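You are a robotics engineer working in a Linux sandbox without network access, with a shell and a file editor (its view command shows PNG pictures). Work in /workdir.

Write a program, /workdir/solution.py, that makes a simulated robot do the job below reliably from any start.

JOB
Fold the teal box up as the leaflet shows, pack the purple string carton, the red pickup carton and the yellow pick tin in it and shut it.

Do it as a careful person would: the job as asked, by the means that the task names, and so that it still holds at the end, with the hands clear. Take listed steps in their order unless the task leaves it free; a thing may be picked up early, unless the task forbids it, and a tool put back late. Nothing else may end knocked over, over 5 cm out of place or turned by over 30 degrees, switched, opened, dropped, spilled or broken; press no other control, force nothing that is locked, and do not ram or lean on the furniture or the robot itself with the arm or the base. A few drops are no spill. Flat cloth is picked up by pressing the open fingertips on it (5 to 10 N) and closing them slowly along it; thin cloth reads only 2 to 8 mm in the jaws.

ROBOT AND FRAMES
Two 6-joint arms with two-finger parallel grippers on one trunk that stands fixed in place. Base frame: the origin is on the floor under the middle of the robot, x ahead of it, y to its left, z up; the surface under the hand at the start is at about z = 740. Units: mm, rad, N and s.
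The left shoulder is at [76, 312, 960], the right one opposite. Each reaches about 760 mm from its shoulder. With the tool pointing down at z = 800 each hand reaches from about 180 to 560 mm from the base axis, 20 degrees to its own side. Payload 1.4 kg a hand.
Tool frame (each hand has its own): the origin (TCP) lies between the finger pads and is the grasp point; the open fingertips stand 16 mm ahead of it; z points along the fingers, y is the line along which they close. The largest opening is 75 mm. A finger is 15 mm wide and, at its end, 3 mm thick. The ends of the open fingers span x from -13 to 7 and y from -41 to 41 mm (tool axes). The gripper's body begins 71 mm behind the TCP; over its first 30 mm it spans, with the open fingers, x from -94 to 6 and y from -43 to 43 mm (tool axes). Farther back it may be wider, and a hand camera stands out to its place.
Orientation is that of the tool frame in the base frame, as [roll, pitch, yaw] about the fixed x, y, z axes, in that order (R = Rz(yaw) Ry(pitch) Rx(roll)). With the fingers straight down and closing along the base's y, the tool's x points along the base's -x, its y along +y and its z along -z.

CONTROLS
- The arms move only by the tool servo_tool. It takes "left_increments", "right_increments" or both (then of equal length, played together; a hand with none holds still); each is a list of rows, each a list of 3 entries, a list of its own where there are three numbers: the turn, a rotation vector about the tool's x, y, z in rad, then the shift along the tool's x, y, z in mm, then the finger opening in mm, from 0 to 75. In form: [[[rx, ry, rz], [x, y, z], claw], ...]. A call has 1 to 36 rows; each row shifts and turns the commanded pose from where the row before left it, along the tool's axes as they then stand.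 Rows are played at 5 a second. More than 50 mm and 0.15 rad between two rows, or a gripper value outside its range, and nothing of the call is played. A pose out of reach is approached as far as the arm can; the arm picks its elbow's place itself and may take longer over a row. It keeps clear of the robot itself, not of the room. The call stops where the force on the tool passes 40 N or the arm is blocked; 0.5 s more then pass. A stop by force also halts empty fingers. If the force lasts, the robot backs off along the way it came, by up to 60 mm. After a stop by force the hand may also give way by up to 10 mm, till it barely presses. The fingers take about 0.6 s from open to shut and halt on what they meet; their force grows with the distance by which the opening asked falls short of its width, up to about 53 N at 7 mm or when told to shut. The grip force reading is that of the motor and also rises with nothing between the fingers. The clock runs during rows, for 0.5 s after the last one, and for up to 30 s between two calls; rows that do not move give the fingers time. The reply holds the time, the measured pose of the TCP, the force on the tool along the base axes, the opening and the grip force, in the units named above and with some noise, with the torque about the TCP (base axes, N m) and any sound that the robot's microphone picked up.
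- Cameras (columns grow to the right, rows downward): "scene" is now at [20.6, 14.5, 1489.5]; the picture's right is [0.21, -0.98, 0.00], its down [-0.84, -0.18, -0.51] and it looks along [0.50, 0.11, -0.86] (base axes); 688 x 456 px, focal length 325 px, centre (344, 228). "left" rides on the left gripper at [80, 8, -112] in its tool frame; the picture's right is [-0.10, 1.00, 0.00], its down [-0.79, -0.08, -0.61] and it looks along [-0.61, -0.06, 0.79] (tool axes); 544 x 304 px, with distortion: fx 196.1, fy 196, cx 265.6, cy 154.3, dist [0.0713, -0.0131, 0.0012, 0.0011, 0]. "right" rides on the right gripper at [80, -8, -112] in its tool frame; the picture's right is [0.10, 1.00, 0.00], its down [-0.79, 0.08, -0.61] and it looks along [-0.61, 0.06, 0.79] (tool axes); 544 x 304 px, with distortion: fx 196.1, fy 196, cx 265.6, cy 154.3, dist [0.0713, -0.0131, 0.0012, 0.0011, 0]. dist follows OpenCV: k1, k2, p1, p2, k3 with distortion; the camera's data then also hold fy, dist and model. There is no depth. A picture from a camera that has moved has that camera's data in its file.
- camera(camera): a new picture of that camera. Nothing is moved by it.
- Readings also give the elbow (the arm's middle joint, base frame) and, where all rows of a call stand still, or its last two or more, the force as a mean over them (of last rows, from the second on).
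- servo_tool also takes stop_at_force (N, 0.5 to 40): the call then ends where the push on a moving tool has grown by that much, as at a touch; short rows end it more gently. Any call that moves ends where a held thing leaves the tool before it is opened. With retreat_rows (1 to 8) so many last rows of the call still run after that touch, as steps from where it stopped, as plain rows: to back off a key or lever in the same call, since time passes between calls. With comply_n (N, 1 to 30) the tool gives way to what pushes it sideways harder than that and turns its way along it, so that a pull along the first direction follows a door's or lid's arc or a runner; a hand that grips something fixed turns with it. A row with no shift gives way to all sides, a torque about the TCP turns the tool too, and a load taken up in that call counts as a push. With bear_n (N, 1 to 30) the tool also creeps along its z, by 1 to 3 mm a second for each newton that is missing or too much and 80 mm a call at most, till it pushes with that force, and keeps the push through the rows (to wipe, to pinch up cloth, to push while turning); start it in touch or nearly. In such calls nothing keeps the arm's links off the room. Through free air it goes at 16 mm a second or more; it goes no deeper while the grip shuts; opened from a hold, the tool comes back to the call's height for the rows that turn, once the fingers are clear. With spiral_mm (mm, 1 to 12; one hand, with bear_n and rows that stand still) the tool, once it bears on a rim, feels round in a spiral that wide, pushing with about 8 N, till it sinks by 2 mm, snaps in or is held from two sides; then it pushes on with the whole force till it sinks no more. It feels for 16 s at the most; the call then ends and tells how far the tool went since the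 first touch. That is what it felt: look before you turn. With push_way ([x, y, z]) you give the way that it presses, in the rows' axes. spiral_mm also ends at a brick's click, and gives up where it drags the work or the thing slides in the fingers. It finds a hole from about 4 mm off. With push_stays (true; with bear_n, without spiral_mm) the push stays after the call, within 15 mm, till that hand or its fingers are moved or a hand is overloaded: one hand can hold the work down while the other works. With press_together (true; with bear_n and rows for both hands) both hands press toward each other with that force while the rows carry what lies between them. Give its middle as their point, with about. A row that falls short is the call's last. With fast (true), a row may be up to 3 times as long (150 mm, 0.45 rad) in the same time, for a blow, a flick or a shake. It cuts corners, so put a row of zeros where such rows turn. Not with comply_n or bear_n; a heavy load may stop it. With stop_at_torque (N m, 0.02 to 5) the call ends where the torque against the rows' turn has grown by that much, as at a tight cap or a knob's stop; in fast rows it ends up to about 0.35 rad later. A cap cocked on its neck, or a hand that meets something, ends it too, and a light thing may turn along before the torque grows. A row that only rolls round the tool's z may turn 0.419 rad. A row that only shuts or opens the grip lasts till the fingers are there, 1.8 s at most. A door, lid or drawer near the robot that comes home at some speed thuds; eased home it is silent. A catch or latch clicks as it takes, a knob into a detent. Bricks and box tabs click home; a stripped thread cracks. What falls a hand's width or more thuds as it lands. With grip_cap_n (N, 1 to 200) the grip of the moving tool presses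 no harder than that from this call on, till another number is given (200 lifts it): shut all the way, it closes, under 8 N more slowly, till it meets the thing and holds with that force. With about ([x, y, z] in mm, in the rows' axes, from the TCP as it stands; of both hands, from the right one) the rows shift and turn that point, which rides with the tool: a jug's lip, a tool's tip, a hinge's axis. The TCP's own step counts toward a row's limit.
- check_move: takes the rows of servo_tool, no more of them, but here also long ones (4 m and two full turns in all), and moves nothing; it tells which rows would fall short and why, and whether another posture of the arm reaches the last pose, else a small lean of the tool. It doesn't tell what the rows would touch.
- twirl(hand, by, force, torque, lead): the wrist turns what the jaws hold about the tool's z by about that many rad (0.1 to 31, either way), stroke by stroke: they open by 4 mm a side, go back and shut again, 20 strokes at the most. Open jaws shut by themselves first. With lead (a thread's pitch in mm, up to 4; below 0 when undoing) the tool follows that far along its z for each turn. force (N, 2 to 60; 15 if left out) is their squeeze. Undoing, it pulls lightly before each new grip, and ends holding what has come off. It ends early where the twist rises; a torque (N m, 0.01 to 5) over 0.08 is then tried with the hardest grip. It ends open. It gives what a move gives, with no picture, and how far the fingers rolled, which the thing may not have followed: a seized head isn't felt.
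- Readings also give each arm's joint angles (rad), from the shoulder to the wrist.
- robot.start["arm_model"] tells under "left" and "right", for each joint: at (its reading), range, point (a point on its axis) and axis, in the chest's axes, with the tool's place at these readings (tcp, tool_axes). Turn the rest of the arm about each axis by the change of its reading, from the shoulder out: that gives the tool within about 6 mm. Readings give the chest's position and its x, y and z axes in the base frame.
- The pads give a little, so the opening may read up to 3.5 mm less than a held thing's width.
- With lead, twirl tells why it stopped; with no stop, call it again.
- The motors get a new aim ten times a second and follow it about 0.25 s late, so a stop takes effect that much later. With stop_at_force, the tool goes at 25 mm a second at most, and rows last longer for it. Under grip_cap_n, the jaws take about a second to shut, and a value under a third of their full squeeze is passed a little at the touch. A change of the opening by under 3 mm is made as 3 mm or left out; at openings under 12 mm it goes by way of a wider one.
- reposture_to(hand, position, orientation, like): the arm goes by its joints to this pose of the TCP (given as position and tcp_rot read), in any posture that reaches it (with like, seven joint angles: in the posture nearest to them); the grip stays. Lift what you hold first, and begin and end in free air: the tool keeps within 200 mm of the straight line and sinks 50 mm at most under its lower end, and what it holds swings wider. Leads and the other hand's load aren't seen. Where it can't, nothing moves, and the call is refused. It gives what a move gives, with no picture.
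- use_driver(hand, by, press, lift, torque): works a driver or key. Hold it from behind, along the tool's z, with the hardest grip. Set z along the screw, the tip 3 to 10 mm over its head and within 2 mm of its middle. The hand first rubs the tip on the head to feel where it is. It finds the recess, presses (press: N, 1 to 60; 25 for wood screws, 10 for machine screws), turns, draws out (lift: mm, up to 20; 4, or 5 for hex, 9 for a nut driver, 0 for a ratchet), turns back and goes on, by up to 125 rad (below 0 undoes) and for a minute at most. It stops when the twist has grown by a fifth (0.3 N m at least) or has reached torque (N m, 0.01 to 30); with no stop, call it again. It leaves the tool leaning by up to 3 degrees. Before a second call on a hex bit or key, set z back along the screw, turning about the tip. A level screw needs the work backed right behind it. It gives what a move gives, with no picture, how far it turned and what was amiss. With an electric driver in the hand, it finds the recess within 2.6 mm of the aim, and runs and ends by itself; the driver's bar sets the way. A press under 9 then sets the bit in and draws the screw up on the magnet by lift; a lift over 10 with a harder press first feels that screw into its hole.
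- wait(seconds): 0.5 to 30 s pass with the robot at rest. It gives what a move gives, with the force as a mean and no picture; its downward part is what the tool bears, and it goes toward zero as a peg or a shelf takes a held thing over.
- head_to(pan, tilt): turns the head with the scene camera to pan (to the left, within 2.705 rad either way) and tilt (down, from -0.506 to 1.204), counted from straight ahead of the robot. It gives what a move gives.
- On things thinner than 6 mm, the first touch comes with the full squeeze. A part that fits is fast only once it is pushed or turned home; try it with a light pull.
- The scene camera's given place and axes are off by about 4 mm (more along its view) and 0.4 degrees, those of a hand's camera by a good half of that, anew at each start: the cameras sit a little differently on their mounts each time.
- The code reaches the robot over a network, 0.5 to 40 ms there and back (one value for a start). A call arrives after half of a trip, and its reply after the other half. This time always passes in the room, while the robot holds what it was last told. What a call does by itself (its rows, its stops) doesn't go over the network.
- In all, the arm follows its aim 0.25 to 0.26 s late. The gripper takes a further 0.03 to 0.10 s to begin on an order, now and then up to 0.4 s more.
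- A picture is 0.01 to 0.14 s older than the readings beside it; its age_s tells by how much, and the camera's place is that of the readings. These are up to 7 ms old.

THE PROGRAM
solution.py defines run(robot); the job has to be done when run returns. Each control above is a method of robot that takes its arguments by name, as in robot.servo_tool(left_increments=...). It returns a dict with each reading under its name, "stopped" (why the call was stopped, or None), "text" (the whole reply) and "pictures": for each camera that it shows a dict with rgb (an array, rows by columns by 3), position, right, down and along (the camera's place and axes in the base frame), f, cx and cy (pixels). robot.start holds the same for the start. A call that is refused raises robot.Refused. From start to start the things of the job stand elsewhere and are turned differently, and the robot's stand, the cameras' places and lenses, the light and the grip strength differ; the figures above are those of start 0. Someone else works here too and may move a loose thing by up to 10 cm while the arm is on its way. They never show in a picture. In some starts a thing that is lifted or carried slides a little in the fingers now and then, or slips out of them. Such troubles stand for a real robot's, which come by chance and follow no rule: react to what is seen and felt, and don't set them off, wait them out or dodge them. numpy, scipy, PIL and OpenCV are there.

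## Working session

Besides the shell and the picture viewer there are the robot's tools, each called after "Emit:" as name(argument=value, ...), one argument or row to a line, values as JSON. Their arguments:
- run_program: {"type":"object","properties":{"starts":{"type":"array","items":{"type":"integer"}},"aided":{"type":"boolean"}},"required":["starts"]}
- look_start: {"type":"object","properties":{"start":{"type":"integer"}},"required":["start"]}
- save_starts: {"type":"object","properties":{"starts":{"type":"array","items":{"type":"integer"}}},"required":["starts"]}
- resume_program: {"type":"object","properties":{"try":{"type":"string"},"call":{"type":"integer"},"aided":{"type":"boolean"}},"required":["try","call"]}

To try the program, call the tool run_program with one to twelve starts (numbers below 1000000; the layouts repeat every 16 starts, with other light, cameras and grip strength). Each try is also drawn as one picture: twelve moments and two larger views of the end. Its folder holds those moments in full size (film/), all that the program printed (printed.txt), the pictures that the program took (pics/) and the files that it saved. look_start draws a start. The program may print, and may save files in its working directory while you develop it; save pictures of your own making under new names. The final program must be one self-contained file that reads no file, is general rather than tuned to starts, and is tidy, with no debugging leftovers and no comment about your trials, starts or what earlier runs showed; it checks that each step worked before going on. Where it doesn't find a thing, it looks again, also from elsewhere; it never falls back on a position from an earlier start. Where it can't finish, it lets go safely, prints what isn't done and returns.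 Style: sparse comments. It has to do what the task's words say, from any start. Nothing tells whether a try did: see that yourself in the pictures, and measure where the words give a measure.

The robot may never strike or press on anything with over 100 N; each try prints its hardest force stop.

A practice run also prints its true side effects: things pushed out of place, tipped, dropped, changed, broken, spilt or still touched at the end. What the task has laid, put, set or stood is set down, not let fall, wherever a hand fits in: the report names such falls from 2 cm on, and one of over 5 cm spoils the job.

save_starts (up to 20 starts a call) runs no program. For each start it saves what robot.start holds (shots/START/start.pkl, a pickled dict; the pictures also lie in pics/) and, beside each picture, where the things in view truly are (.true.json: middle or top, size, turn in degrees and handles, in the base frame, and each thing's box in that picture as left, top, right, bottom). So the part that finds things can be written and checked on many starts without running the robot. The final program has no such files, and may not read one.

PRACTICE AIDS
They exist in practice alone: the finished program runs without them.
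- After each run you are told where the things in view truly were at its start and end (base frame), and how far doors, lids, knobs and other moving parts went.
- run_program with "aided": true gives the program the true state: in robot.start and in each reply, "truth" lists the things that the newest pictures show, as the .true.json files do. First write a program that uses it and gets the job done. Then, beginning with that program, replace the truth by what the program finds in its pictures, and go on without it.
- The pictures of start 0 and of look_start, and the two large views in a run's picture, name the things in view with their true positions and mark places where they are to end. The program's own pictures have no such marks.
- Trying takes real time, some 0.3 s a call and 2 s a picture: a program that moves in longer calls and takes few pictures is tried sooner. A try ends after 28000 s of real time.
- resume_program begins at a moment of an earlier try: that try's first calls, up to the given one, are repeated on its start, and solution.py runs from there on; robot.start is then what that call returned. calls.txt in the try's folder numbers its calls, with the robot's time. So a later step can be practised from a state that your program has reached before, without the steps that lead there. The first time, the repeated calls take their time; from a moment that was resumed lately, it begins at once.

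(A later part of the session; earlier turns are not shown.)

Emit:
run_program(
  starts=[4,8,3,48,52,54,49,33,39,45],
  aided=true,
)

```text
start 4: the program ran to its end; ended at 1848 s after 704 calls; force stops 0; side effects: od picks is still touched; picture: runs/083_start4/film.png
truly, at the start (base frame, mm): teal box middle [490.0, -215.0, 741.0], turned 159.0 degrees; purple string carton middle [501.0, 70.0, 750.0], turned 39.0 degrees; teal box inside top [490.0, -217.0, 743.0], turned 159.0 degrees; red pickup carton middle [354.0, 7.0, 753.0], turned -75.0 degrees; yellow pick tin middle [645.0, 39.0, 749.0], turned 64.0 degrees; teal box right side middle [371.0, -169.0, 741.0], turned to 0.0 degrees (shut 90.0, open 0.0); teal box right back ear middle [328.0, -278.0, 741.0], turned to 0.0 degrees (shut 90.0, open 0.0); teal box right front ear middle [413.0, -59.0, 741.0], turned to -0.0 degrees (shut 90.0, open 0.0); teal box back wall middle [447.0, -325.0, 741.0], turned to -0.0 degrees (shut 90.0, open 0.0); teal box right lid wing middle [295.0, -391.0, 741.0], turned to 0.0 degrees (shut 90.0, open 0.0); teal box front wall middle [533.0, -105.0, 741.0], turned to -0.0 degrees (shut 90.0, open 0.0); teal box wall top middle [544.0, -77.0, 741.0], turned to -0.0 degrees (shut 90.0, open 0.0); teal box lid middle [406.0, -431.0, 741.0], turned to 0.0 degrees (shut 90.0, open 0.0); teal box inner wall middle [555.0, -50.0, 741.0], turned to -0.0 degrees (shut 90.0, open 0.0); teal box left side middle [610.0, -262.0, 741.0], turned to 0.0 degrees (shut 90.0, open 0.0); teal box left back ear middle [567.0, -371.0, 741.0], turned to 0.0 degrees (shut 90.0, open 0.0)
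truly, at the end (base frame, mm): teal box middle [381.0, -136.0, 741.0], turned 164.0 degrees; purple string carton middle [364.0, -184.0, 753.0], turned -18.0 degrees; teal box inside top [380.0, -138.0, 743.0], turned 164.0 degrees; red pickup carton middle [428.0, -125.0, 756.0], turned -5.0 degrees; yellow pick tin middle [354.0, -81.0, 752.0], turned -15.0 degrees; teal box inner wall middle [404.0, -55.0, 769.0], turned to 94.5 degrees (shut 90.0, open 0.0); teal box wall top middle [405.0, -51.0, 795.0], turned to 84.7 degrees (shut 90.0, open 0.0); teal box front wall middle [406.0, -48.0, 768.0], turned to 89.5 degrees (shut 90.0, open 0.0); teal box right front ear middle [335.0, -31.0, 769.0], turned to 89.6 degrees (shut 90.0, open 0.0); teal box right side middle [283.0, -108.0, 768.0], turned to 88.9 degrees (shut 90.0, open 0.0); teal box right back ear middle [286.0, -203.0, 769.0], turned to 86.4 degrees (shut 90.0, open 0.0); teal box left side middle [479.0, -164.0, 768.0], turned to 88.9 degrees (shut 90.0, open 0.0); teal box back wall middle [348.0, -250.0, 742.0], turned to 0.0 degrees (shut 90.0, open 0.0); teal box left back ear middle [426.0, -243.0, 769.0], turned to 86.4 degrees (shut 90.0, open 0.0); teal box lid flap middle [293.0, -445.0, 789.0], turned to 67.8 degrees (shut 90.0, open 0.0); teal box lid middle [318.0, -358.0, 755.0], turned to 8.7 degrees (shut 90.0, open 0.0)
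truly, parts that move: teal box right side turns from 90 (shut) to 0 (open) degrees: 0 at the start, -6.4 to 148.8 on the way, 88.9 at the end; teal box right back ear turns from 90 (shut) to 0 (open) degrees: 0 at the start, -31.3 to 148.9 on the way, 86.4 at the end; teal box right front ear turns from 90 (shut) to 0 (open) degrees: -0 at the start, -30.8 to 149.1 on the way, 89.6 at the end; teal box back wall turns from 90 (shut) to 0 (open) degrees: -0 at the start, -1.9 to 90.5 on the way, 0 at the end; teal box right lid wing turns from 90 (shut) to 0 (open) degrees: 0 at the start, 0 to 153.4 on the way, 90.8 at the end; teal box front wall turns from 90 (shut) to 0 (open) degrees: -0 at the start, -1.6 to 90.5 on the way, 89.5 at the end; teal box wall top turns from 90 (shut) to 0 (open) degrees: -0 at the start, -0 to 98.1 on the way, 84.7 at the end; teal box lid turns from 90 (shut) to 0 (open) degrees: 0 at the start, -1.2 to 27.5 on the way, 8.7 at the end
gave up at pack the yellow pick tin the yellow pick tin is not in the jaws

start 8: the program ran to its end; ended at 1101 s after 422 calls; force stops 0; side effects: none; picture: runs/083_start8/film.png
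truly, at the start (base frame, mm): teal box middle [491.0, -193.0, 741.0], turned -165.0 degrees; purple string carton middle [517.0, 121.0, 750.0], turned -96.0 degrees; teal box inside top [492.0, -195.0, 743.0], turned -165.0 degrees; red pickup carton middle [403.0, 125.0, 753.0], turned -91.0 degrees; yellow pick tin middle [664.0, 6.0, 749.0], turned 178.0 degrees; teal box right side middle [368.0, -227.0, 741.0], turned to 0.0 degrees (shut 90.0, open 0.0); teal box right front ear middle [337.0, -114.0, 741.0], turned to -0.0 degrees (shut 90.0, open 0.0); teal box right back ear middle [399.0, -341.0, 741.0], turned to 0.0 degrees (shut 90.0, open 0.0); teal box inner wall middle [444.0, -22.0, 741.0], turned to -0.0 degrees (shut 90.0, open 0.0); teal box front wall middle [460.0, -79.0, 741.0], turned to -0.0 degrees (shut 90.0, open 0.0); teal box wall top middle [452.0, -50.0, 741.0], turned to -0.0 degrees (shut 90.0, open 0.0); teal box back wall middle [523.0, -307.0, 741.0], turned to -0.0 degrees (shut 90.0, open 0.0); teal box right lid wing middle [440.0, -451.0, 741.0], turned to 0.0 degrees (shut 90.0, open 0.0); teal box left side middle [615.0, -159.0, 741.0], turned to 0.0 degrees (shut 90.0, open 0.0); teal box left front ear middle [583.0, -46.0, 741.0], turned to -0.0 degrees (shut 90.0, open 0.0); teal box lid middle [553.0, -416.0, 741.0], turned to 0.0 degrees (shut 90.0, open 0.0)
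truly, at the end (base frame, mm): teal box middle [428.0, -123.0, 741.0], turned 176.0 degrees; purple string carton middle [422.0, -174.0, 753.0], turned -4.0 degrees; red pickup carton middle [472.0, -98.0, 756.0], turned -5.0 degrees; yellow pick tin middle [379.0, -95.0, 752.0], turned 175.0 degrees; teal box right back ear middle [349.0, -206.0, 768.0], turned to 89.6 degrees (shut 90.0, open 0.0); teal box back wall middle [421.0, -215.0, 768.0], turned to 90.0 degrees (shut 90.0, open 0.0); teal box left back ear middle [494.0, -217.0, 768.0], turned to 89.6 degrees (shut 90.0, open 0.0); caddy middle [550.0, 340.0, 756.0], turned -90.0 degrees
truly, parts that move: teal box right side turns from 90 (shut) to 0 (open) degrees: 0 at the start, -4.3 to 144.4 on the way, 89.3 at the end; teal box right front ear turns from 90 (shut) to 0 (open) degrees: -0 at the start, -18.8 to 149.6 on the way, 89.6 at the end; teal box right back ear turns from 90 (shut) to 0 (open) degrees: 0 at the start, -19.1 to 149.2 on the way, 89.6 at the end; teal box inner wall turns from 90 (shut) to 0 (open) degrees: -0 at the start, -0 to 109.7 on the way, 92.5 at the end; teal box front wall turns from 90 (shut) to 0 (open) degrees: -0 at the start, -2.7 to 90.6 on the way, 89.5 at the end; teal box wall top turns from 90 (shut) to 0 (open) degrees: -0 at the start, -0 to 98.1 on the way, 86.7 at the end; teal box back wall turns from 90 (shut) to 0 (open) degrees: -0 at the start, -1.5 to 90.5 on the way, 90 at the end; teal box right lid wing turns from 90 (shut) to 0 (open) degrees: 0 at the start, 0 to 152.4 on the way, 90.4 at the end

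start 3: the program ran to its end; ended at 703 s after 312 calls; force stops 0; side effects: order box is still touched; order box front is still touched; order box roll is still touched; picture: runs/083_start3/film.png
truly, at the start (base frame, mm): teal box middle [361.0, -186.0, 741.0], turned 174.0 degrees; purple string carton middle [429.0, 146.0, 750.0], turned 104.0 degrees; teal box inside top [361.0, -188.0, 743.0], turned 174.0 degrees; red pickup carton middle [255.0, 42.0, 753.0], turned 66.0 degrees; yellow pick tin middle [274.0, 173.0, 749.0], turned 62.0 degrees; teal box right side middle [234.0, -173.0, 741.0], turned to 0.0 degrees (shut 90.0, open 0.0); teal box front wall middle [373.0, -68.0, 741.0], turned to -0.0 degrees (shut 90.0, open 0.0); teal box right front ear middle [246.0, -56.0, 741.0], turned to -0.0 degrees (shut 90.0, open 0.0); teal box wall top middle [377.0, -39.0, 741.0], turned to -0.0 degrees (shut 90.0, open 0.0); teal box inner wall middle [380.0, -9.0, 741.0], turned to -0.0 degrees (shut 90.0, open 0.0); teal box back wall middle [349.0, -304.0, 741.0], turned to -0.0 degrees (shut 90.0, open 0.0); teal box right back ear middle [222.0, -290.0, 741.0], turned to 0.0 degrees (shut 90.0, open 0.0); teal box left side middle [489.0, -199.0, 741.0], turned to 0.0 degrees (shut 90.0, open 0.0); teal box left front ear middle [501.0, -82.0, 741.0], turned to -0.0 degrees (shut 90.0, open 0.0); teal box left back ear middle [476.0, -316.0, 741.0], turned to 0.0 degrees (shut 90.0, open 0.0); teal box lid middle [337.0, -416.0, 741.0], turned to 0.0 degrees (shut 90.0, open 0.0)
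truly, at the end (base frame, mm): teal box middle [389.0, -126.0, 741.0], turned 173.0 degrees; purple string carton middle [429.0, 146.0, 750.0], turned 104.0 degrees; teal box inside top [388.0, -128.0, 743.0], turned 173.0 degrees; red pickup carton middle [253.0, 43.0, 753.0], turned 66.0 degrees; yellow pick tin middle [274.0, 173.0, 749.0], turned 62.0 degrees; teal box wall top middle [399.0, -39.0, 794.0], turned to 90.4 degrees (shut 90.0, open 0.0); teal box front wall middle [400.0, -35.0, 768.0], turned to 90.5 degrees (shut 90.0, open 0.0); teal box inner wall middle [399.0, -43.0, 768.0], turned to 88.8 degrees (shut 90.0, open 0.0); teal box left front ear middle [471.0, -48.0, 768.0], turned to 90.0 degrees (shut 90.0, open 0.0); teal box left back ear middle [449.0, -232.0, 768.0], turned to 71.0 degrees (shut 90.0, open 0.0); teal box back wall middle [374.0, -243.0, 741.0], turned to 0.1 degrees (shut 90.0, open 0.0); teal box left side middle [489.0, -139.0, 768.0], turned to 90.0 degrees (shut 90.0, open 0.0); teal box right back ear middle [305.0, -207.0, 768.0], turned to 85.9 degrees (shut 90.0, open 0.0); teal box right side middle [288.0, -113.0, 768.0], turned to 89.9 degrees (shut 90.0, open 0.0); teal box lid middle [359.0, -356.0, 742.0], turned to -0.1 degrees (shut 90.0, open 0.0); teal box left lid wing middle [476.0, -374.0, 742.0], turned to 0.6 degrees (shut 90.0, open 0.0)
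truly, parts that move: teal box right side turns from 90 (shut) to 0 (open) degrees: 0 at the start, -4.7 to 147.2 on the way, 89.9 at the end; teal box front wall turns from 90 (shut) to 0 (open) degrees: -0 at the start, -0.9 to 90.6 on the way, 90.5 at the end; teal box right front ear turns from 90 (shut) to 0 (open) degrees: -0 at the start, -26.7 to 149.1 on the way, 90 at the end; teal box wall top turns from 90 (shut) to 0 (open) degrees: -0 at the start, -0 to 98.1 on the way, 90.4 at the end; teal box inner wall turns from 90 (shut) to 0 (open) degrees: -0 at the start, -0 to 109.9 on the way, 88.8 at the end; teal box back wall turns from 90 (shut) to 0 (open) degrees: -0 at the start, -1.8 to 7.9 on the way, 0.1 at the end; teal box right back ear turns from 90 (shut) to 0 (open) degrees: 0 at the start, -27 to 148.6 on the way, 85.9 at the end; teal box left side turns from 90 (shut) to 0 (open) degrees: 0 at the start, 0 to 149.8 on the way, 90 at the end
gave up at fold the front wall the left hand has missed the card

start 48: the program ran to its end; ended at 615 s after 254 calls; force stops 0; side effects: none; picture: runs/083_start48/film.png
truly, at the start (base frame, mm): teal box middle [501.0, -110.0, 741.0], turned 166.0 degrees; purple string carton middle [521.0, 194.0, 750.0], turned 102.0 degrees; teal box inside top [500.0, -112.0, 743.0], turned 166.0 degrees; red pickup carton middle [395.0, 248.0, 753.0], turned 86.0 degrees; yellow pick tin middle [615.0, 166.0, 749.0], turned 29.0 degrees; teal box right back ear middle [348.0, -193.0, 741.0], turned to 0.0 degrees (shut 90.0, open 0.0); teal box right side middle [376.0, -79.0, 741.0], turned to 0.0 degrees (shut 90.0, open 0.0); teal box right front ear middle [405.0,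 35.0, 741.0], turned to -0.0 degrees (shut 90.0, open 0.0); teal box right lid wing middle [329.0, -309.0, 741.0], turned to 0.0 degrees (shut 90.0, open 0.0); teal box back wall middle [472.0, -225.0, 741.0], turned to -0.0 degrees (shut 90.0, open 0.0); teal box inner wall middle [543.0, 62.0, 741.0], turned to -0.0 degrees (shut 90.0, open 0.0); teal box wall top middle [536.0, 34.0, 741.0], turned to -0.0 degrees (shut 90.0, open 0.0); teal box front wall middle [529.0, 5.0, 741.0], turned to -0.0 degrees (shut 90.0, open 0.0); teal box lid middle [445.0, -334.0, 741.0], turned to 0.0 degrees (shut 90.0, open 0.0); caddy middle [500.0, 440.0, 756.0], turned -90.0 degrees; teal box left back ear middle [596.0, -255.0, 741.0], turned to 0.0 degrees (shut 90.0, open 0.0)
truly, at the end (base frame, mm): teal box middle [402.0, -267.0, 742.0], turned 178.0 degrees; purple string carton middle [521.0, 194.0, 750.0], turned 102.0 degrees; teal box inside top [402.0, -269.0, 743.0], turned 178.0 degrees; red pickup carton middle [395.0, 248.0, 753.0], turned 86.0 degrees; yellow pick tin middle [615.0, 166.0, 749.0], turned 29.0 degrees; teal box inner wall middle [408.0, -90.0, 742.0], turned to 0.1 degrees (shut 90.0, open 0.0); teal box wall top middle [407.0, -119.0, 742.0], turned to -0.1 degrees (shut 90.0, open 0.0); teal box front wall middle [406.0, -149.0, 742.0], turned to -0.0 degrees (shut 90.0, open 0.0); teal box right front ear middle [331.0, -175.0, 770.0], turned to 86.5 degrees (shut 90.0, open 0.0); teal box left front ear middle [479.0, -180.0, 770.0], turned to 87.5 degrees (shut 90.0, open 0.0); teal box right side middle [299.0, -264.0, 768.0], turned to 86.8 degrees (shut 90.0, open 0.0); teal box left side middle [506.0, -271.0, 768.0], turned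 to 85.4 degrees (shut 90.0, open 0.0); teal box right lid wing middle [277.0, -498.0, 741.0], turned to -0.0 degrees (shut 90.0, open 0.0); teal box right back ear middle [325.0, -355.0, 770.0], turned to 86.4 degrees (shut 90.0, open 0.0); teal box left back ear middle [474.0, -360.0, 770.0], turned to 86.5 degrees (shut 90.0, open 0.0); teal box lid middle [395.0, -498.0, 742.0], turned to -0.1 degrees (shut 90.0, open 0.0)
truly, parts that move: teal box right back ear turns from 90 (shut) to 0 (open) degrees: 0 at the start, -27.8 to 149 on the way, 86.4 at the end; teal box right side turns from 90 (shut) to 0 (open) degrees: 0 at the start, -6.9 to 147.6 on the way, 86.8 at the end; teal box right front ear turns from 90 (shut) to 0 (open) degrees: -0 at the start, -27.8 to 148.9 on the way, 86.5 at the end; teal box right lid wing turns from 90 (shut) to 0 (open) degrees: 0 at the start, -0.8 to 0 on the way, -0 at the end; teal box back wall turns from 90 (shut) to 0 (open) degrees: -0 at the start, -0.9 to 3 on the way, 0.1 at the end; teal box inner wall turns from 90 (shut) to 0 (open) degrees: -0 at the start, -0 to 14.4 on the way, 0.1 at the end; teal box wall top turns from 90 (shut) to 0 (open) degrees: -0 at the start, -0.1 to 13.5 on the way, -0.1 at the end; teal box front wall turns from 90 (shut) to 0 (open) degrees: -0 at the start, -2.6 to 10.1 on the way, -0 at the end
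gave up at fold the front wall the left hand has missed the card

start 52: the program ran to its end; ended at 1146 s after 441 calls; force stops 0; side effects: none; picture: runs/083_start52/film.png
truly, at the start (base frame, mm): teal box middle [490.0, -215.0, 741.0], turned 159.0 degrees; purple string carton middle [501.0, 70.0, 750.0], turned 39.0 degrees; teal box inside top [490.0, -217.0, 743.0], turned 159.0 degrees; red pickup carton middle [354.0, 7.0, 753.0], turned -75.0 degrees; yellow pick tin middle [645.0, 39.0, 749.0], turned 64.0 degrees; teal box right side middle [371.0, -169.0, 741.0], turned to 0.0 degrees (shut 90.0, open 0.0); teal box right back ear middle [328.0, -278.0, 741.0], turned to 0.0 degrees (shut 90.0, open 0.0); teal box right front ear middle [413.0, -59.0, 741.0], turned to -0.0 degrees (shut 90.0, open 0.0); teal box back wall middle [447.0, -325.0, 741.0], turned to -0.0 degrees (shut 90.0, open 0.0); teal box right lid wing middle [295.0, -391.0, 741.0], turned to 0.0 degrees (shut 90.0, open 0.0); teal box front wall middle [533.0, -105.0, 741.0], turned to -0.0 degrees (shut 90.0, open 0.0); teal box lid middle [406.0, -431.0, 741.0], turned to 0.0 degrees (shut 90.0, open 0.0); teal box wall top middle [544.0, -77.0, 741.0], turned to -0.0 degrees (shut 90.0, open 0.0); teal box inner wall middle [555.0, -50.0, 741.0], turned to -0.0 degrees (shut 90.0, open 0.0); teal box left side middle [610.0, -262.0, 741.0], turned to 0.0 degrees (shut 90.0, open 0.0); teal box left back ear middle [567.0, -371.0, 741.0], turned to 0.0 degrees (shut 90.0, open 0.0)
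truly, at the end (base frame, mm): yellow pick tin middle [380.0, -103.0, 752.0], turned 85.0 degrees; teal box back wall middle [419.0, -217.0, 768.0], turned to 90.1 degrees (shut 90.0, open 0.0); caddy middle [500.0, 290.0, 756.0], turned -90.0 degrees
truly, parts that move: teal box right side turns from 90 (shut) to 0 (open) degrees: 0 at the start, -4.5 to 148.3 on the way, 89.4 at the end; teal box right back ear turns from 90 (shut) to 0 (open) degrees: 0 at the start, -28.9 to 149 on the way, 89.7 at the end; teal box right front ear turns from 90 (shut) to 0 (open) degrees: -0 at the start, -28.5 to 148.8 on the way, 89.6 at the end; teal box back wall turns from 90 (shut) to 0 (open) degrees: -0 at the start, -1.6 to 90.5 on the way, 90.1 at the end; teal box right lid wing turns from 90 (shut) to 0 (open) degrees: 0 at the start, 0 to 151.6 on the way, 89.7 at the end; teal box front wall turns from 90 (shut) to 0 (open) degrees: -0 at the start, -0.3 to 90.6 on the way, 89.6 at the end; teal box lid turns from 90 (shut) to 0 (open) degrees: 0 at the start, -0.2 to 91.4 on the way, 91.4 at the end; teal box wall top turns from 90 (shut) to 0 (open) degrees: -0 at the start, -0 to 98 on the way, 84.2 at the end

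start 54: the program ran to its end; ended at 717 s after 298 calls; force stops 1, the hardest at 40 N; side effects: order box is still touched; order box roll is still touched; order box inner is still touched; picture: runs/083_start54/film.png
truly, at the start (base frame, mm): teal box middle [343.0, -217.0, 741.0], turned -172.0 degrees; purple string carton middle [590.0, 100.0, 750.0], turned -137.0 degrees; teal box inside top [343.0, -219.0, 743.0], turned -172.0 degrees; red pickup carton middle [430.0, 142.0, 753.0], turned 91.0 degrees; yellow pick tin middle [475.0, 29.0, 749.0], turned 32.0 degrees; teal box front wall middle [327.0, -100.0, 741.0], turned to -0.0 degrees (shut 90.0, open 0.0); teal box left side middle [470.0, -200.0, 741.0], turned to 0.0 degrees (shut 90.0, open 0.0); teal box right side middle [216.0, -234.0, 741.0], turned to 0.0 degrees (shut 90.0, open 0.0); teal box wall top middle [323.0, -70.0, 741.0], turned to -0.0 degrees (shut 90.0, open 0.0); teal box back wall middle [358.0, -335.0, 741.0], turned to -0.0 degrees (shut 90.0, open 0.0); teal box inner wall middle [319.0, -41.0, 741.0], turned to -0.0 degrees (shut 90.0, open 0.0); teal box left front ear middle [454.0, -84.0, 741.0], turned to -0.0 degrees (shut 90.0, open 0.0); teal box right front ear middle [200.0, -118.0, 741.0], turned to -0.0 degrees (shut 90.0, open 0.0); teal box left back ear middle [485.0, -317.0, 741.0], turned to 0.0 degrees (shut 90.0, open 0.0); teal box right back ear middle [231.0, -351.0, 741.0], turned to 0.0 degrees (shut 90.0, open 0.0); teal box lid middle [373.0, -447.0, 741.0], turned to 0.0 degrees (shut 90.0, open 0.0)
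truly, at the end (base frame, mm): teal box middle [356.0, -130.0, 741.0], turned -172.0 degrees; purple string carton middle [590.0, 100.0, 750.0], turned -137.0 degrees; teal box inside top [356.0, -131.0, 743.0], turned -172.0 degrees; red pickup carton middle [431.0, 137.0, 753.0], turned 94.0 degrees; yellow pick tin middle [475.0, 29.0, 749.0], turned 32.0 degrees; teal box inner wall middle [344.0, -46.0, 768.0], turned to 87.6 degrees (shut 90.0, open 0.0); teal box front wall middle [343.0, -39.0, 768.0], turned to 89.5 degrees (shut 90.0, open 0.0); teal box wall top middle [343.0, -42.0, 794.0], turned to 91.7 degrees (shut 90.0, open 0.0); teal box right front ear middle [271.0, -52.0, 768.0], turned to 89.6 degrees (shut 90.0, open 0.0); teal box left back ear middle [443.0, -216.0, 768.0], turned to 70.2 degrees (shut 90.0, open 0.0); teal box back wall middle [372.0, -247.0, 741.0], turned to 0.1 degrees (shut 90.0, open 0.0); teal box left front ear middle [415.0, -32.0, 768.0], turned to 89.6 degrees (shut 90.0, open 0.0); teal box left side middle [456.0, -115.0, 768.0], turned to 89.4 degrees (shut 90.0, open 0.0); teal box right back ear middle [297.0, -229.0, 768.0], turned to 86.3 degrees (shut 90.0, open 0.0); teal box right side middle [255.0, -144.0, 768.0], turned to 89.4 degrees (shut 90.0, open 0.0); teal box lid middle [388.0, -359.0, 742.0], turned to -0.1 degrees (shut 90.0, open 0.0)
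truly, parts that move: teal box front wall turns from 90 (shut) to 0 (open) degrees: -0 at the start, -1.1 to 90.6 on the way, 89.5 at the end; teal box left side turns from 90 (shut) to 0 (open) degrees: 0 at the start, 0 to 150.3 on the way, 89.4 at the end; teal box right side turns from 90 (shut) to 0 (open) degrees: 0 at the start, -5.2 to 146.6 on the way, 89.4 at the end; teal box wall top turns from 90 (shut) to 0 (open) degrees: -0 at the start, -0 to 98.3 on the way, 91.7 at the end; teal box back wall turns from 90 (shut) to 0 (open) degrees: -0 at the start, -1.9 to 9.4 on the way, 0.1 at the end; teal box inner wall turns from 90 (shut) to 0 (open) degrees: -0 at the start, -0 to 109.7 on the way, 87.6 at the end; teal box left front ear turns from 90 (shut) to 0 (open) degrees: -0 at the start, -37.4 to 149.9 on the way, 89.6 at the end; teal box right front ear turns from 90 (shut) to 0 (open) degrees: -0 at the start, -27.9 to 148 on the way, 89.6 at the end
gave up at lock the front wall the left hand has missed the card

start 49: the program ran to its end; ended at 928 s after 365 calls; force stops 0; side effects: none; picture: runs/083_start49/film.png
truly, at the start (base frame, mm): teal box middle [424.0, -125.0, 741.0], turned -177.0 degrees; purple string carton middle [483.0, 184.0, 750.0], turned -95.0 degrees; teal box inside top [424.0, -127.0, 743.0], turned -177.0 degrees; red pickup carton middle [396.0, 186.0, 753.0], turned -102.0 degrees; yellow pick tin middle [656.0, 148.0, 749.0], turned -2.0 degrees; teal box right side middle [296.0, -132.0, 741.0], turned to -0.0 degrees (shut 90.0, open 0.0); teal box right back ear middle [302.0, -249.0, 741.0], turned to 0.0 degrees (shut 90.0, open 0.0); teal box back wall middle [430.0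, -243.0, 741.0], turned to -0.0 degrees (shut 90.0, open 0.0); teal box right front ear middle [290.0, -14.0, 741.0], turned to -0.0 degrees (shut 90.0, open 0.0); teal box front wall middle [418.0, -7.0, 741.0], turned to -0.0 degrees (shut 90.0, open 0.0); teal box wall top middle [416.0, 23.0, 741.0], turned to -0.0 degrees (shut 90.0, open 0.0); teal box left side middle [552.0, -118.0, 741.0], turned to 0.0 degrees (shut 90.0, open 0.0); teal box lid middle [436.0, -356.0, 741.0], turned to 0.0 degrees (shut 90.0, open 0.0); teal box right lid wing middle [318.0, -366.0, 741.0], turned to 0.0 degrees (shut 90.0, open 0.0); teal box left back ear middle [558.0, -236.0, 741.0], turned to 0.0 degrees (shut 90.0, open 0.0); teal box inner wall middle [415.0, 52.0, 741.0], turned to -0.0 degrees (shut 90.0, open 0.0)
truly, at the end (base frame, mm): yellow pick tin middle [403.0, -105.0, 752.0], turned 5.0 degrees; caddy middle [500.0, 440.0, 756.0], turned -90.0 degrees; teal box back wall middle [459.0, -215.0, 768.0], turned to 88.0 degrees (shut 90.0, open 0.0)
truly, parts that move: teal box right side turns from 90 (shut) to 0 (open) degrees: -0 at the start, -4.2 to 147.2 on the way, 89.6 at the end; teal box right back ear turns from 90 (shut) to 0 (open) degrees: 0 at the start, -27 to 149.4 on the way, 89.5 at the end; teal box back wall turns from 90 (shut) to 0 (open) degrees: -0 at the start, -1.5 to 89.3 on the way, 88 at the end; teal box right front ear turns from 90 (shut) to 0 (open) degrees: -0 at the start, -26.6 to 149.1 on the way, 89.6 at the end; teal box front wall turns from 90 (shut) to 0 (open) degrees: -0 at the start, -0.3 to 90.6 on the way, 89.5 at the end; teal box wall top turns from 90 (shut) to 0 (open) degrees: -0 at the start, -0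 to 97.7 on the way, 80.1 at the end; teal box left side turns from 90 (shut) to 0 (open) degrees: 0 at the start, 0 to 149.8 on the way, 89.6 at the end; teal box lid turns from 90 (shut) to 0 (open) degrees: 0 at the start, -0.2 to 94.1 on the way, 94.1 at the end

start 33: the program ran to its end; ended at 1003 s after 389 calls; force stops 0; side effects: none; picture: runs/083_start33/film.png
truly, at the start (base frame, mm): teal box middle [424.0, -125.0, 741.0], turned -177.0 degrees; purple string carton middle [483.0, 184.0, 750.0], turned -95.0 degrees; teal box inside top [424.0, -127.0, 743.0], turned -177.0 degrees; red pickup carton middle [396.0, 186.0, 753.0], turned -102.0 degrees; yellow pick tin middle [656.0, 148.0, 749.0], turned -2.0 degrees; teal box right side middle [296.0, -132.0, 741.0], turned to -0.0 degrees (shut 90.0, open 0.0); teal box right front ear middle [290.0, -14.0, 741.0], turned to -0.0 degrees (shut 90.0, open 0.0); teal box right back ear middle [302.0, -249.0, 741.0], turned to 0.0 degrees (shut 90.0, open 0.0); teal box front wall middle [418.0, -7.0, 741.0], turned to -0.0 degrees (shut 90.0, open 0.0); teal box back wall middle [430.0, -243.0, 741.0], turned to -0.0 degrees (shut 90.0, open 0.0); teal box wall top middle [416.0, 23.0, 741.0], turned to -0.0 degrees (shut 90.0, open 0.0); teal box inner wall middle [415.0, 52.0, 741.0], turned to -0.0 degrees (shut 90.0, open 0.0); teal box left side middle [552.0, -118.0, 741.0], turned to 0.0 degrees (shut 90.0, open 0.0); teal box right lid wing middle [318.0, -366.0, 741.0], turned to 0.0 degrees (shut 90.0, open 0.0); teal box lid middle [436.0, -356.0, 741.0], turned to 0.0 degrees (shut 90.0, open 0.0); caddy middle [500.0, 440.0, 756.0], turned -90.0 degrees
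truly, at the end (base frame, mm): teal box middle [418.0, -131.0, 741.0], turned 176.0 degrees; purple string carton middle [408.0, -183.0, 753.0], turned -4.0 degrees; red pickup carton middle [459.0, -109.0, 756.0], turned -4.0 degrees; yellow pick tin middle [367.0, -104.0, 752.0], turned -4.0 degrees; caddy middle [500.0, 440.0, 756.0], turned -90.0 degrees; teal box right back ear middle [339.0, -214.0, 768.0], turned to 89.5 degrees (shut 90.0, open 0.0); teal box back wall middle [411.0, -224.0, 768.0], turned to 87.8 degrees (shut 90.0, open 0.0); teal box left back ear middle [483.0, -225.0, 768.0], turned to 89.5 degrees (shut 90.0, open 0.0)
truly, parts that move: teal box right side turns from 90 (shut) to 0 (open) degrees: -0 at the start, -5.1 to 147.6 on the way, 89.7 at the end; teal box right front ear turns from 90 (shut) to 0 (open) degrees: -0 at the start, -27.8 to 149.7 on the way, 89.6 at the end; teal box right back ear turns from 90 (shut) to 0 (open) degrees: 0 at the start, -27.8 to 149.5 on the way, 89.5 at the end; teal box front wall turns from 90 (shut) to 0 (open) degrees: -0 at the start, -0.6 to 90.6 on the way, 89.5 at the end; teal box back wall turns from 90 (shut) to 0 (open) degrees: -0 at the start, -1.9 to 90.5 on the way, 87.8 at the end; teal box wall top turns from 90 (shut) to 0 (open) degrees: -0 at the start, -0 to 97.4 on the way, 90.1 at the end; teal box inner wall turns from 90 (shut) to 0 (open) degrees: -0 at the start, -0 to 108.5 on the way, 89.2 at the end; teal box left side turns from 90 (shut) to 0 (open) degrees: 0 at the start, 0 to 150.7 on the way, 89.8 at the end

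start 39: the program ran to its end; ended at 1117 s after 424 calls; force stops 0; side effects: none; picture: runs/083_start39/film.png
truly, at the start (base frame, mm): teal box middle [412.0, -72.0, 741.0], turned 179.0 degrees; purple string carton middle [459.0, 192.0, 750.0], turned 60.0 degrees; teal box inside top [412.0, -74.0, 743.0], turned 179.0 degrees; red pickup carton middle [355.0, 230.0, 753.0], turned 75.0 degrees; yellow pick tin middle [587.0, 153.0, 749.0], turned -84.0 degrees; teal box right side middle [283.0, -71.0, 741.0], turned to 0.0 degrees (shut 90.0, open 0.0); teal box right front ear middle [285.0, 47.0, 741.0], turned to -0.0 degrees (shut 90.0, open 0.0); teal box right back ear middle [283.0, -188.0, 741.0], turned to 0.0 degrees (shut 90.0, open 0.0); teal box inner wall middle [413.0, 106.0, 741.0], turned to -0.0 degrees (shut 90.0, open 0.0); teal box front wall middle [413.0, 46.0, 741.0], turned to -0.0 degrees (shut 90.0, open 0.0); teal box wall top middle [413.0, 76.0, 741.0], turned to -0.0 degrees (shut 90.0, open 0.0); teal box back wall middle [411.0, -190.0, 741.0], turned to -0.0 degrees (shut 90.0, open 0.0); teal box right lid wing middle [292.0, -306.0, 741.0], turned to 0.0 degrees (shut 90.0, open 0.0); caddy middle [450.0, 440.0, 756.0], turned -90.0 degrees; teal box left side middle [540.0, -73.0, 741.0], turned to 0.0 degrees (shut 90.0, open 0.0); teal box left front ear middle [541.0, 44.0, 741.0], turned to -0.0 degrees (shut 90.0, open 0.0)
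truly, at the end (base frame, mm): teal box middle [419.0, -123.0, 741.0], turned 176.0 degrees; purple string carton middle [420.0, -174.0, 753.0], turned 177.0 degrees; red pickup carton middle [463.0, -98.0, 756.0], turned -5.0 degrees; yellow pick tin middle [372.0, -95.0, 752.0], turned 176.0 degrees; caddy middle [450.0, 440.0, 756.0], turned -90.0 degrees; teal box right back ear middle [341.0, -206.0, 768.0], turned to 89.7 degrees (shut 90.0, open 0.0); teal box back wall middle [413.0, -214.0, 768.0], turned to 90.2 degrees (shut 90.0, open 0.0); teal box left back ear middle [486.0, -216.0, 768.0], turned to 89.7 degrees (shut 90.0, open 0.0)
truly, parts that move: teal box right side turns from 90 (shut) to 0 (open) degrees: 0 at the start, -4.1 to 146.8 on the way, 89.3 at the end; teal box right front ear turns from 90 (shut) to 0 (open) degrees: -0 at the start, -27.9 to 148.7 on the way, 89.6 at the end; teal box right back ear turns from 90 (shut) to 0 (open) degrees: 0 at the start, -27.9 to 150 on the way, 89.7 at the end; teal box inner wall turns from 90 (shut) to 0 (open) degrees: -0 at the start, -0 to 108.7 on the way, 91.6 at the end; teal box front wall turns from 90 (shut) to 0 (open) degrees: -0 at the start, -2.4 to 90.5 on the way, 89.5 at the end; teal box wall top turns from 90 (shut) to 0 (open) degrees: -0 at the start, -0 to 98.1 on the way, 87.6 at the end; teal box back wall turns from 90 (shut) to 0 (open) degrees: -0 at the start, -2.7 to 90.5 on the way, 90.2 at the end; teal box right lid wing turns from 90 (shut) to 0 (open) degrees: 0 at the start, 0 to 151.5 on the way, 89.9 at the end

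start 45: the program ran to its end; ended at 995 s after 403 calls; force stops 0; side effects: none; picture: runs/083_start45/film.png
truly, at the start (base frame, mm): teal box middle [426.0, -109.0, 741.0], turned 176.0 degrees; purple string carton middle [493.0, 240.0, 750.0], turned 107.0 degrees; teal box inside top [426.0, -111.0, 743.0], turned 176.0 degrees; red pickup carton middle [368.0, 161.0, 753.0], turned 169.0 degrees; yellow pick tin middle [606.0, 185.0, 749.0], turned 130.0 degrees; teal box right side middle [298.0, -100.0, 741.0], turned to 0.0 degrees (shut 90.0, open 0.0); teal box right front ear middle [307.0, 17.0, 741.0], turned to -0.0 degrees (shut 90.0, open 0.0); teal box right back ear middle [291.0, -218.0, 741.0], turned to 0.0 degrees (shut 90.0, open 0.0); teal box inner wall middle [439.0, 68.0, 741.0], turned to -0.0 degrees (shut 90.0, open 0.0); teal box front wall middle [435.0, 9.0, 741.0], turned to -0.0 degrees (shut 90.0, open 0.0); teal box wall top middle [437.0, 39.0, 741.0], turned to -0.0 degrees (shut 90.0, open 0.0); teal box back wall middle [418.0, -227.0, 741.0], turned to -0.0 degrees (shut 90.0, open 0.0); teal box left side middle [554.0, -118.0, 741.0], turned to 0.0 degrees (shut 90.0, open 0.0); teal box right lid wing middle [293.0, -335.0, 741.0], turned to 0.0 degrees (shut 90.0, open 0.0); teal box left front ear middle [562.0, -1.0, 741.0], turned to -0.0 degrees (shut 90.0, open 0.0); teal box lid middle [410.0, -340.0, 741.0], turned to 0.0 degrees (shut 90.0, open 0.0)
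truly, at the end (base frame, mm): purple string carton middle [470.0, -167.0, 753.0], turned -178.0 degrees; yellow pick tin middle [423.0, -98.0, 752.0], turned -179.0 degrees; caddy middle [450.0, 440.0, 756.0], turned -90.0 degrees; teal box back wall middle [473.0, -209.0, 768.0], turned to 87.6 degrees (shut 90.0, open 0.0)
truly, parts that move: teal box right side turns from 90 (shut) to 0 (open) degrees: 0 at the start, -5.4 to 146.8 on the way, 89.3 at the end; teal box right front ear turns from 90 (shut) to 0 (open) degrees: -0 at the start, -27.9 to 148.2 on the way, 89.6 at the end; teal box right back ear turns from 90 (shut) to 0 (open) degrees: 0 at the start, -27.9 to 149.5 on the way, 89.4 at the end; teal box inner wall turns from 90 (shut) to 0 (open) degrees: -0 at the start, -0 to 103.7 on the way, 94.8 at the end; teal box front wall turns from 90 (shut) to 0 (open) degrees: -0 at the start, -0.9 to 90.6 on the way, 89.5 at the end; teal box wall top turns from 90 (shut) to 0 (open) degrees: -0 at the start, -0 to 97.1 on the way, 84.3 at the end; teal box back wall turns from 90 (shut) to 0 (open) degrees: -0 at the start, -1.7 to 88.6 on the way, 87.6 at the end; teal box left side turns from 90 (shut) to 0 (open) degrees: 0 at the start, 0 to 149.9 on the way, 89.3 at the end
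```

```bash
cd /workdir; for d in $(ls -d runs/* | tail -10); do echo "== $d drops $(grep -c DROP $d/log.txt) wt: $(awk '/STEP 15/,/STEP 17/' $d/log.txt | grep -E "look #" | grep -o "wt=[0-9]*" | tr '\n' ' ')"; grep -E "SETBACK|GAVE|Traceback|Error" $d/log.txt | cut -c1-130; grep END $d/log.txt | sed 's/T\[.*nbe=[0-9]*//'; done
```

```text
== runs/083_start3 drops 0 wt: 
  SETBACK Setback('injected at 17') ['fold_front_wall', 'bear'] T[[ 384. -237.  741.] 0 tilt 0] fs=90 ns=90 ffe=90 nfe=90 fbe=87 n
  SETBACK Setback('the left hand has missed the card') ['fold_front_wall', 'check_grip', 'require'] T[[ 382. -236.  741.] -1 tilt 
  SETBACK Setback('the left hand has missed the card') ['fold_front_wall', 'check_grip', 'require'] T[[ 381. -196.  741.] -4 tilt 
  SETBACK Setback('the left hand has missed the card') ['fold_front_wall', 'check_grip', 'require'] T[[ 383. -159.  741.] -6 tilt 
  SETBACK Setback('the left hand has missed the card') ['fold_front_wall', 'check_grip', 'require'] T[[ 389. -126.  741.] -7 tilt 
GAVE UP the left hand has missed the card
== runs/083_start33 drops 3 wt: wt=94 wt=94 wt=92 
END 26 | call 389 clock 1003.5  fw=90 wt=90 iw=89 bw=88 lid=94 flap=85 fwg=91 nwg=91
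== runs/083_start39 drops 3 wt: wt=89 wt=90 wt=89 
END 26 | call 424 clock 1116.9  fw=90 wt=88 iw=92 bw=90 lid=91 flap=90 fwg=91 nwg=90
== runs/083_start4 drops 3 wt: wt=86 wt=87 wt=85 
  SETBACK Setback('the red pickup carton is not in the jaws') ['pack', 'pack', 'lay_ready', 'transfer', 'require'] T[[ 383. -166. 
  SETBACK Setback('the yellow pick tin is not in the jaws') ['pack', 'pack', 'lay_ready', 'transfer', 'require'] T[[ 383. -166.  7
  SETBACK Setback('the yellow pick tin is not in the jaws') ['pack', 'pack', 'lay_ready', 'transfer', 'require'] T[[ 381. -136.  7
  SETBACK Setback('the yellow pick tin is not in the jaws') ['pack', 'pack', 'lay_ready', 'transfer', 'require'] T[[ 381. -136.  7
  SETBACK Setback('the yellow pick tin is not in the jaws') ['pack', 'pack', 'lay_ready', 'transfer', 'require'] T[[ 381. -136.  7
  SETBACK Setback('the yellow pick tin is not in the jaws') ['pack', 'pack', 'lay_ready', 'transfer', 'require'] T[[ 381. -136.  7
GAVE UP the yellow pick tin is not in the jaws
== runs/083_start45 drops 0 wt: wt=94 wt=94 wt=81 wt=81 wt=77 
  SETBACK Setback('injected at 7') ['fold_front_wall', 'bear'] T[[ 389. -241.  741.] -1 tilt 0] fs=90 ns=90 ffe=90 nfe=90 fbe=87 n
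  SETBACK Setback('the left hand has missed the card') ['fold_front_wall', 'check_grip', 'require'] T[[ 386. -239.  741.] -1 tilt 
  SETBACK Setback('the back wall has not bent') ['break_back_wall', 'require'] T[[ 442. -161.  742.] -14 tilt 0] fs=89 ns=90 ffe=9
  SETBACK Setback('the red pickup carton is not where it was') ['pack', 'pack', 'require'] T[[ 409. -118.  741.] -20 tilt 0] fs=89
END 26 | call 403 clock 995.4  fw=90 wt=84 iw=95 bw=88 lid=92 flap=88 fwg=90 nwg=89
== runs/083_start48 drops 0 wt: 
  SETBACK Setback('the left hand has missed the card') ['fold_front_wall', 'check_grip', 'require'] T[[ 402. -260.  741.] -2 tilt 
  SETBACK Setback('the left hand has missed the card') ['fold_front_wall', 'hold_blank', 'take_hold_again', 'check_grip', 'require
  SETBACK Setback('the left hand has missed the card') ['fold_front_wall', 'hold_blank', 'take_hold_again', 'check_grip', 'require
  SETBACK Setback('the left hand has missed the card') ['fold_front_wall', 'hold_blank', 'take_hold_again', 'check_grip', 'require
  SETBACK Setback('the left hand has missed the card') ['fold_front_wall', 'hold_blank', 'take_hold_again', 'check_grip', 'require
GAVE UP the left hand has missed the card
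== runs/083_start49 drops 0 wt: wt=89 wt=89 wt=80 
  SETBACK Setback('injected at 6') ['fold_front_wall', 'bear'] T[[ 385. -229.  741.] 0 tilt 0] fs=90 ns=90 ffe=90 nfe=90 fbe=87 nb
  SETBACK Setback('stopped in row 5 (left hand): the held thing left the tool; the commanded pose is now the measured one') ['pack
END 26 | call 365 clock 928.4  fw=90 wt=80 iw=100 bw=88 lid=94 flap=86 fwg=89 nwg=89
== runs/083_start52 drops 0 wt: wt=91 wt=91 wt=74 wt=74 wt=72 
  SETBACK Setback('injected at 8') ['fold_front_wall', 'bear'] T[[ 382. -265.  741.] -8 tilt 0] fs=90 ns=90 ffe=90 nfe=90 fbe=87 n
  SETBACK Setback('the back wall has not bent') ['break_back_wall', 'require'] T[[ 436. -189.  741.] -20 tilt 0] fs=88 ns=89 ffe=9
  SETBACK Setback('the lid stands ajar') ['shut', 'require'] T[[454.  35. 741.] -18 tilt 0] fs=89 ns=89 ffe=90 nfe=90 fbe=87 nbe=8
  SETBACK Setback('the lid stands ajar') ['shut', 'require'] T[[454.  34. 741.] -17 tilt 0] fs=89 ns=89 ffe=90 nfe=90 fbe=87 nbe=8
  SETBACK Setback('the lid stands ajar') ['shut', 'require'] T[[451.  15. 741.] -17 tilt 0] fs=89 ns=89 ffe=90 nfe=90 fbe=87 nbe=8
END 26 | call 441 clock 1145.7  fw=90 wt=84 iw=96 bw=90 lid=91 flap=88 fwg=91 nwg=90
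== runs/083_start54 drops 0 wt: wt=89 wt=89 wt=90 wt=90 wt=91 wt=92 
  SETBACK Setback('stopped in row 27 (left hand): the arm was blocked (hand on something outside); the commanded pose is now the m
  SETBACK Setback('stopped in row 27 (left hand): the arm was blocked (hand on something outside); the commanded pose is now the m
  SETBACK Setback('stopped in row 28 (left hand): the arm was blocked (hand on something outside); the commanded pose is now the m
  SETBACK Setback('the left hand has missed the card') ['lock_front_wall', 'fold_front_wall', 'check_grip', 'require'] T[[ 365. -1
  SETBACK Setback('the left hand has missed the card') ['lock_front_wall', 'fold_front_wall', 'check_grip', 'require'] T[[ 356. -1
GAVE UP the left hand has missed the card
== runs/083_start8 drops 3 wt: wt=90 wt=90 wt=89 
END 26 | call 422 clock 1100.9  fw=90 wt=87 iw=92 bw=90 lid=91 flap=89 fwg=91 nwg=90
```

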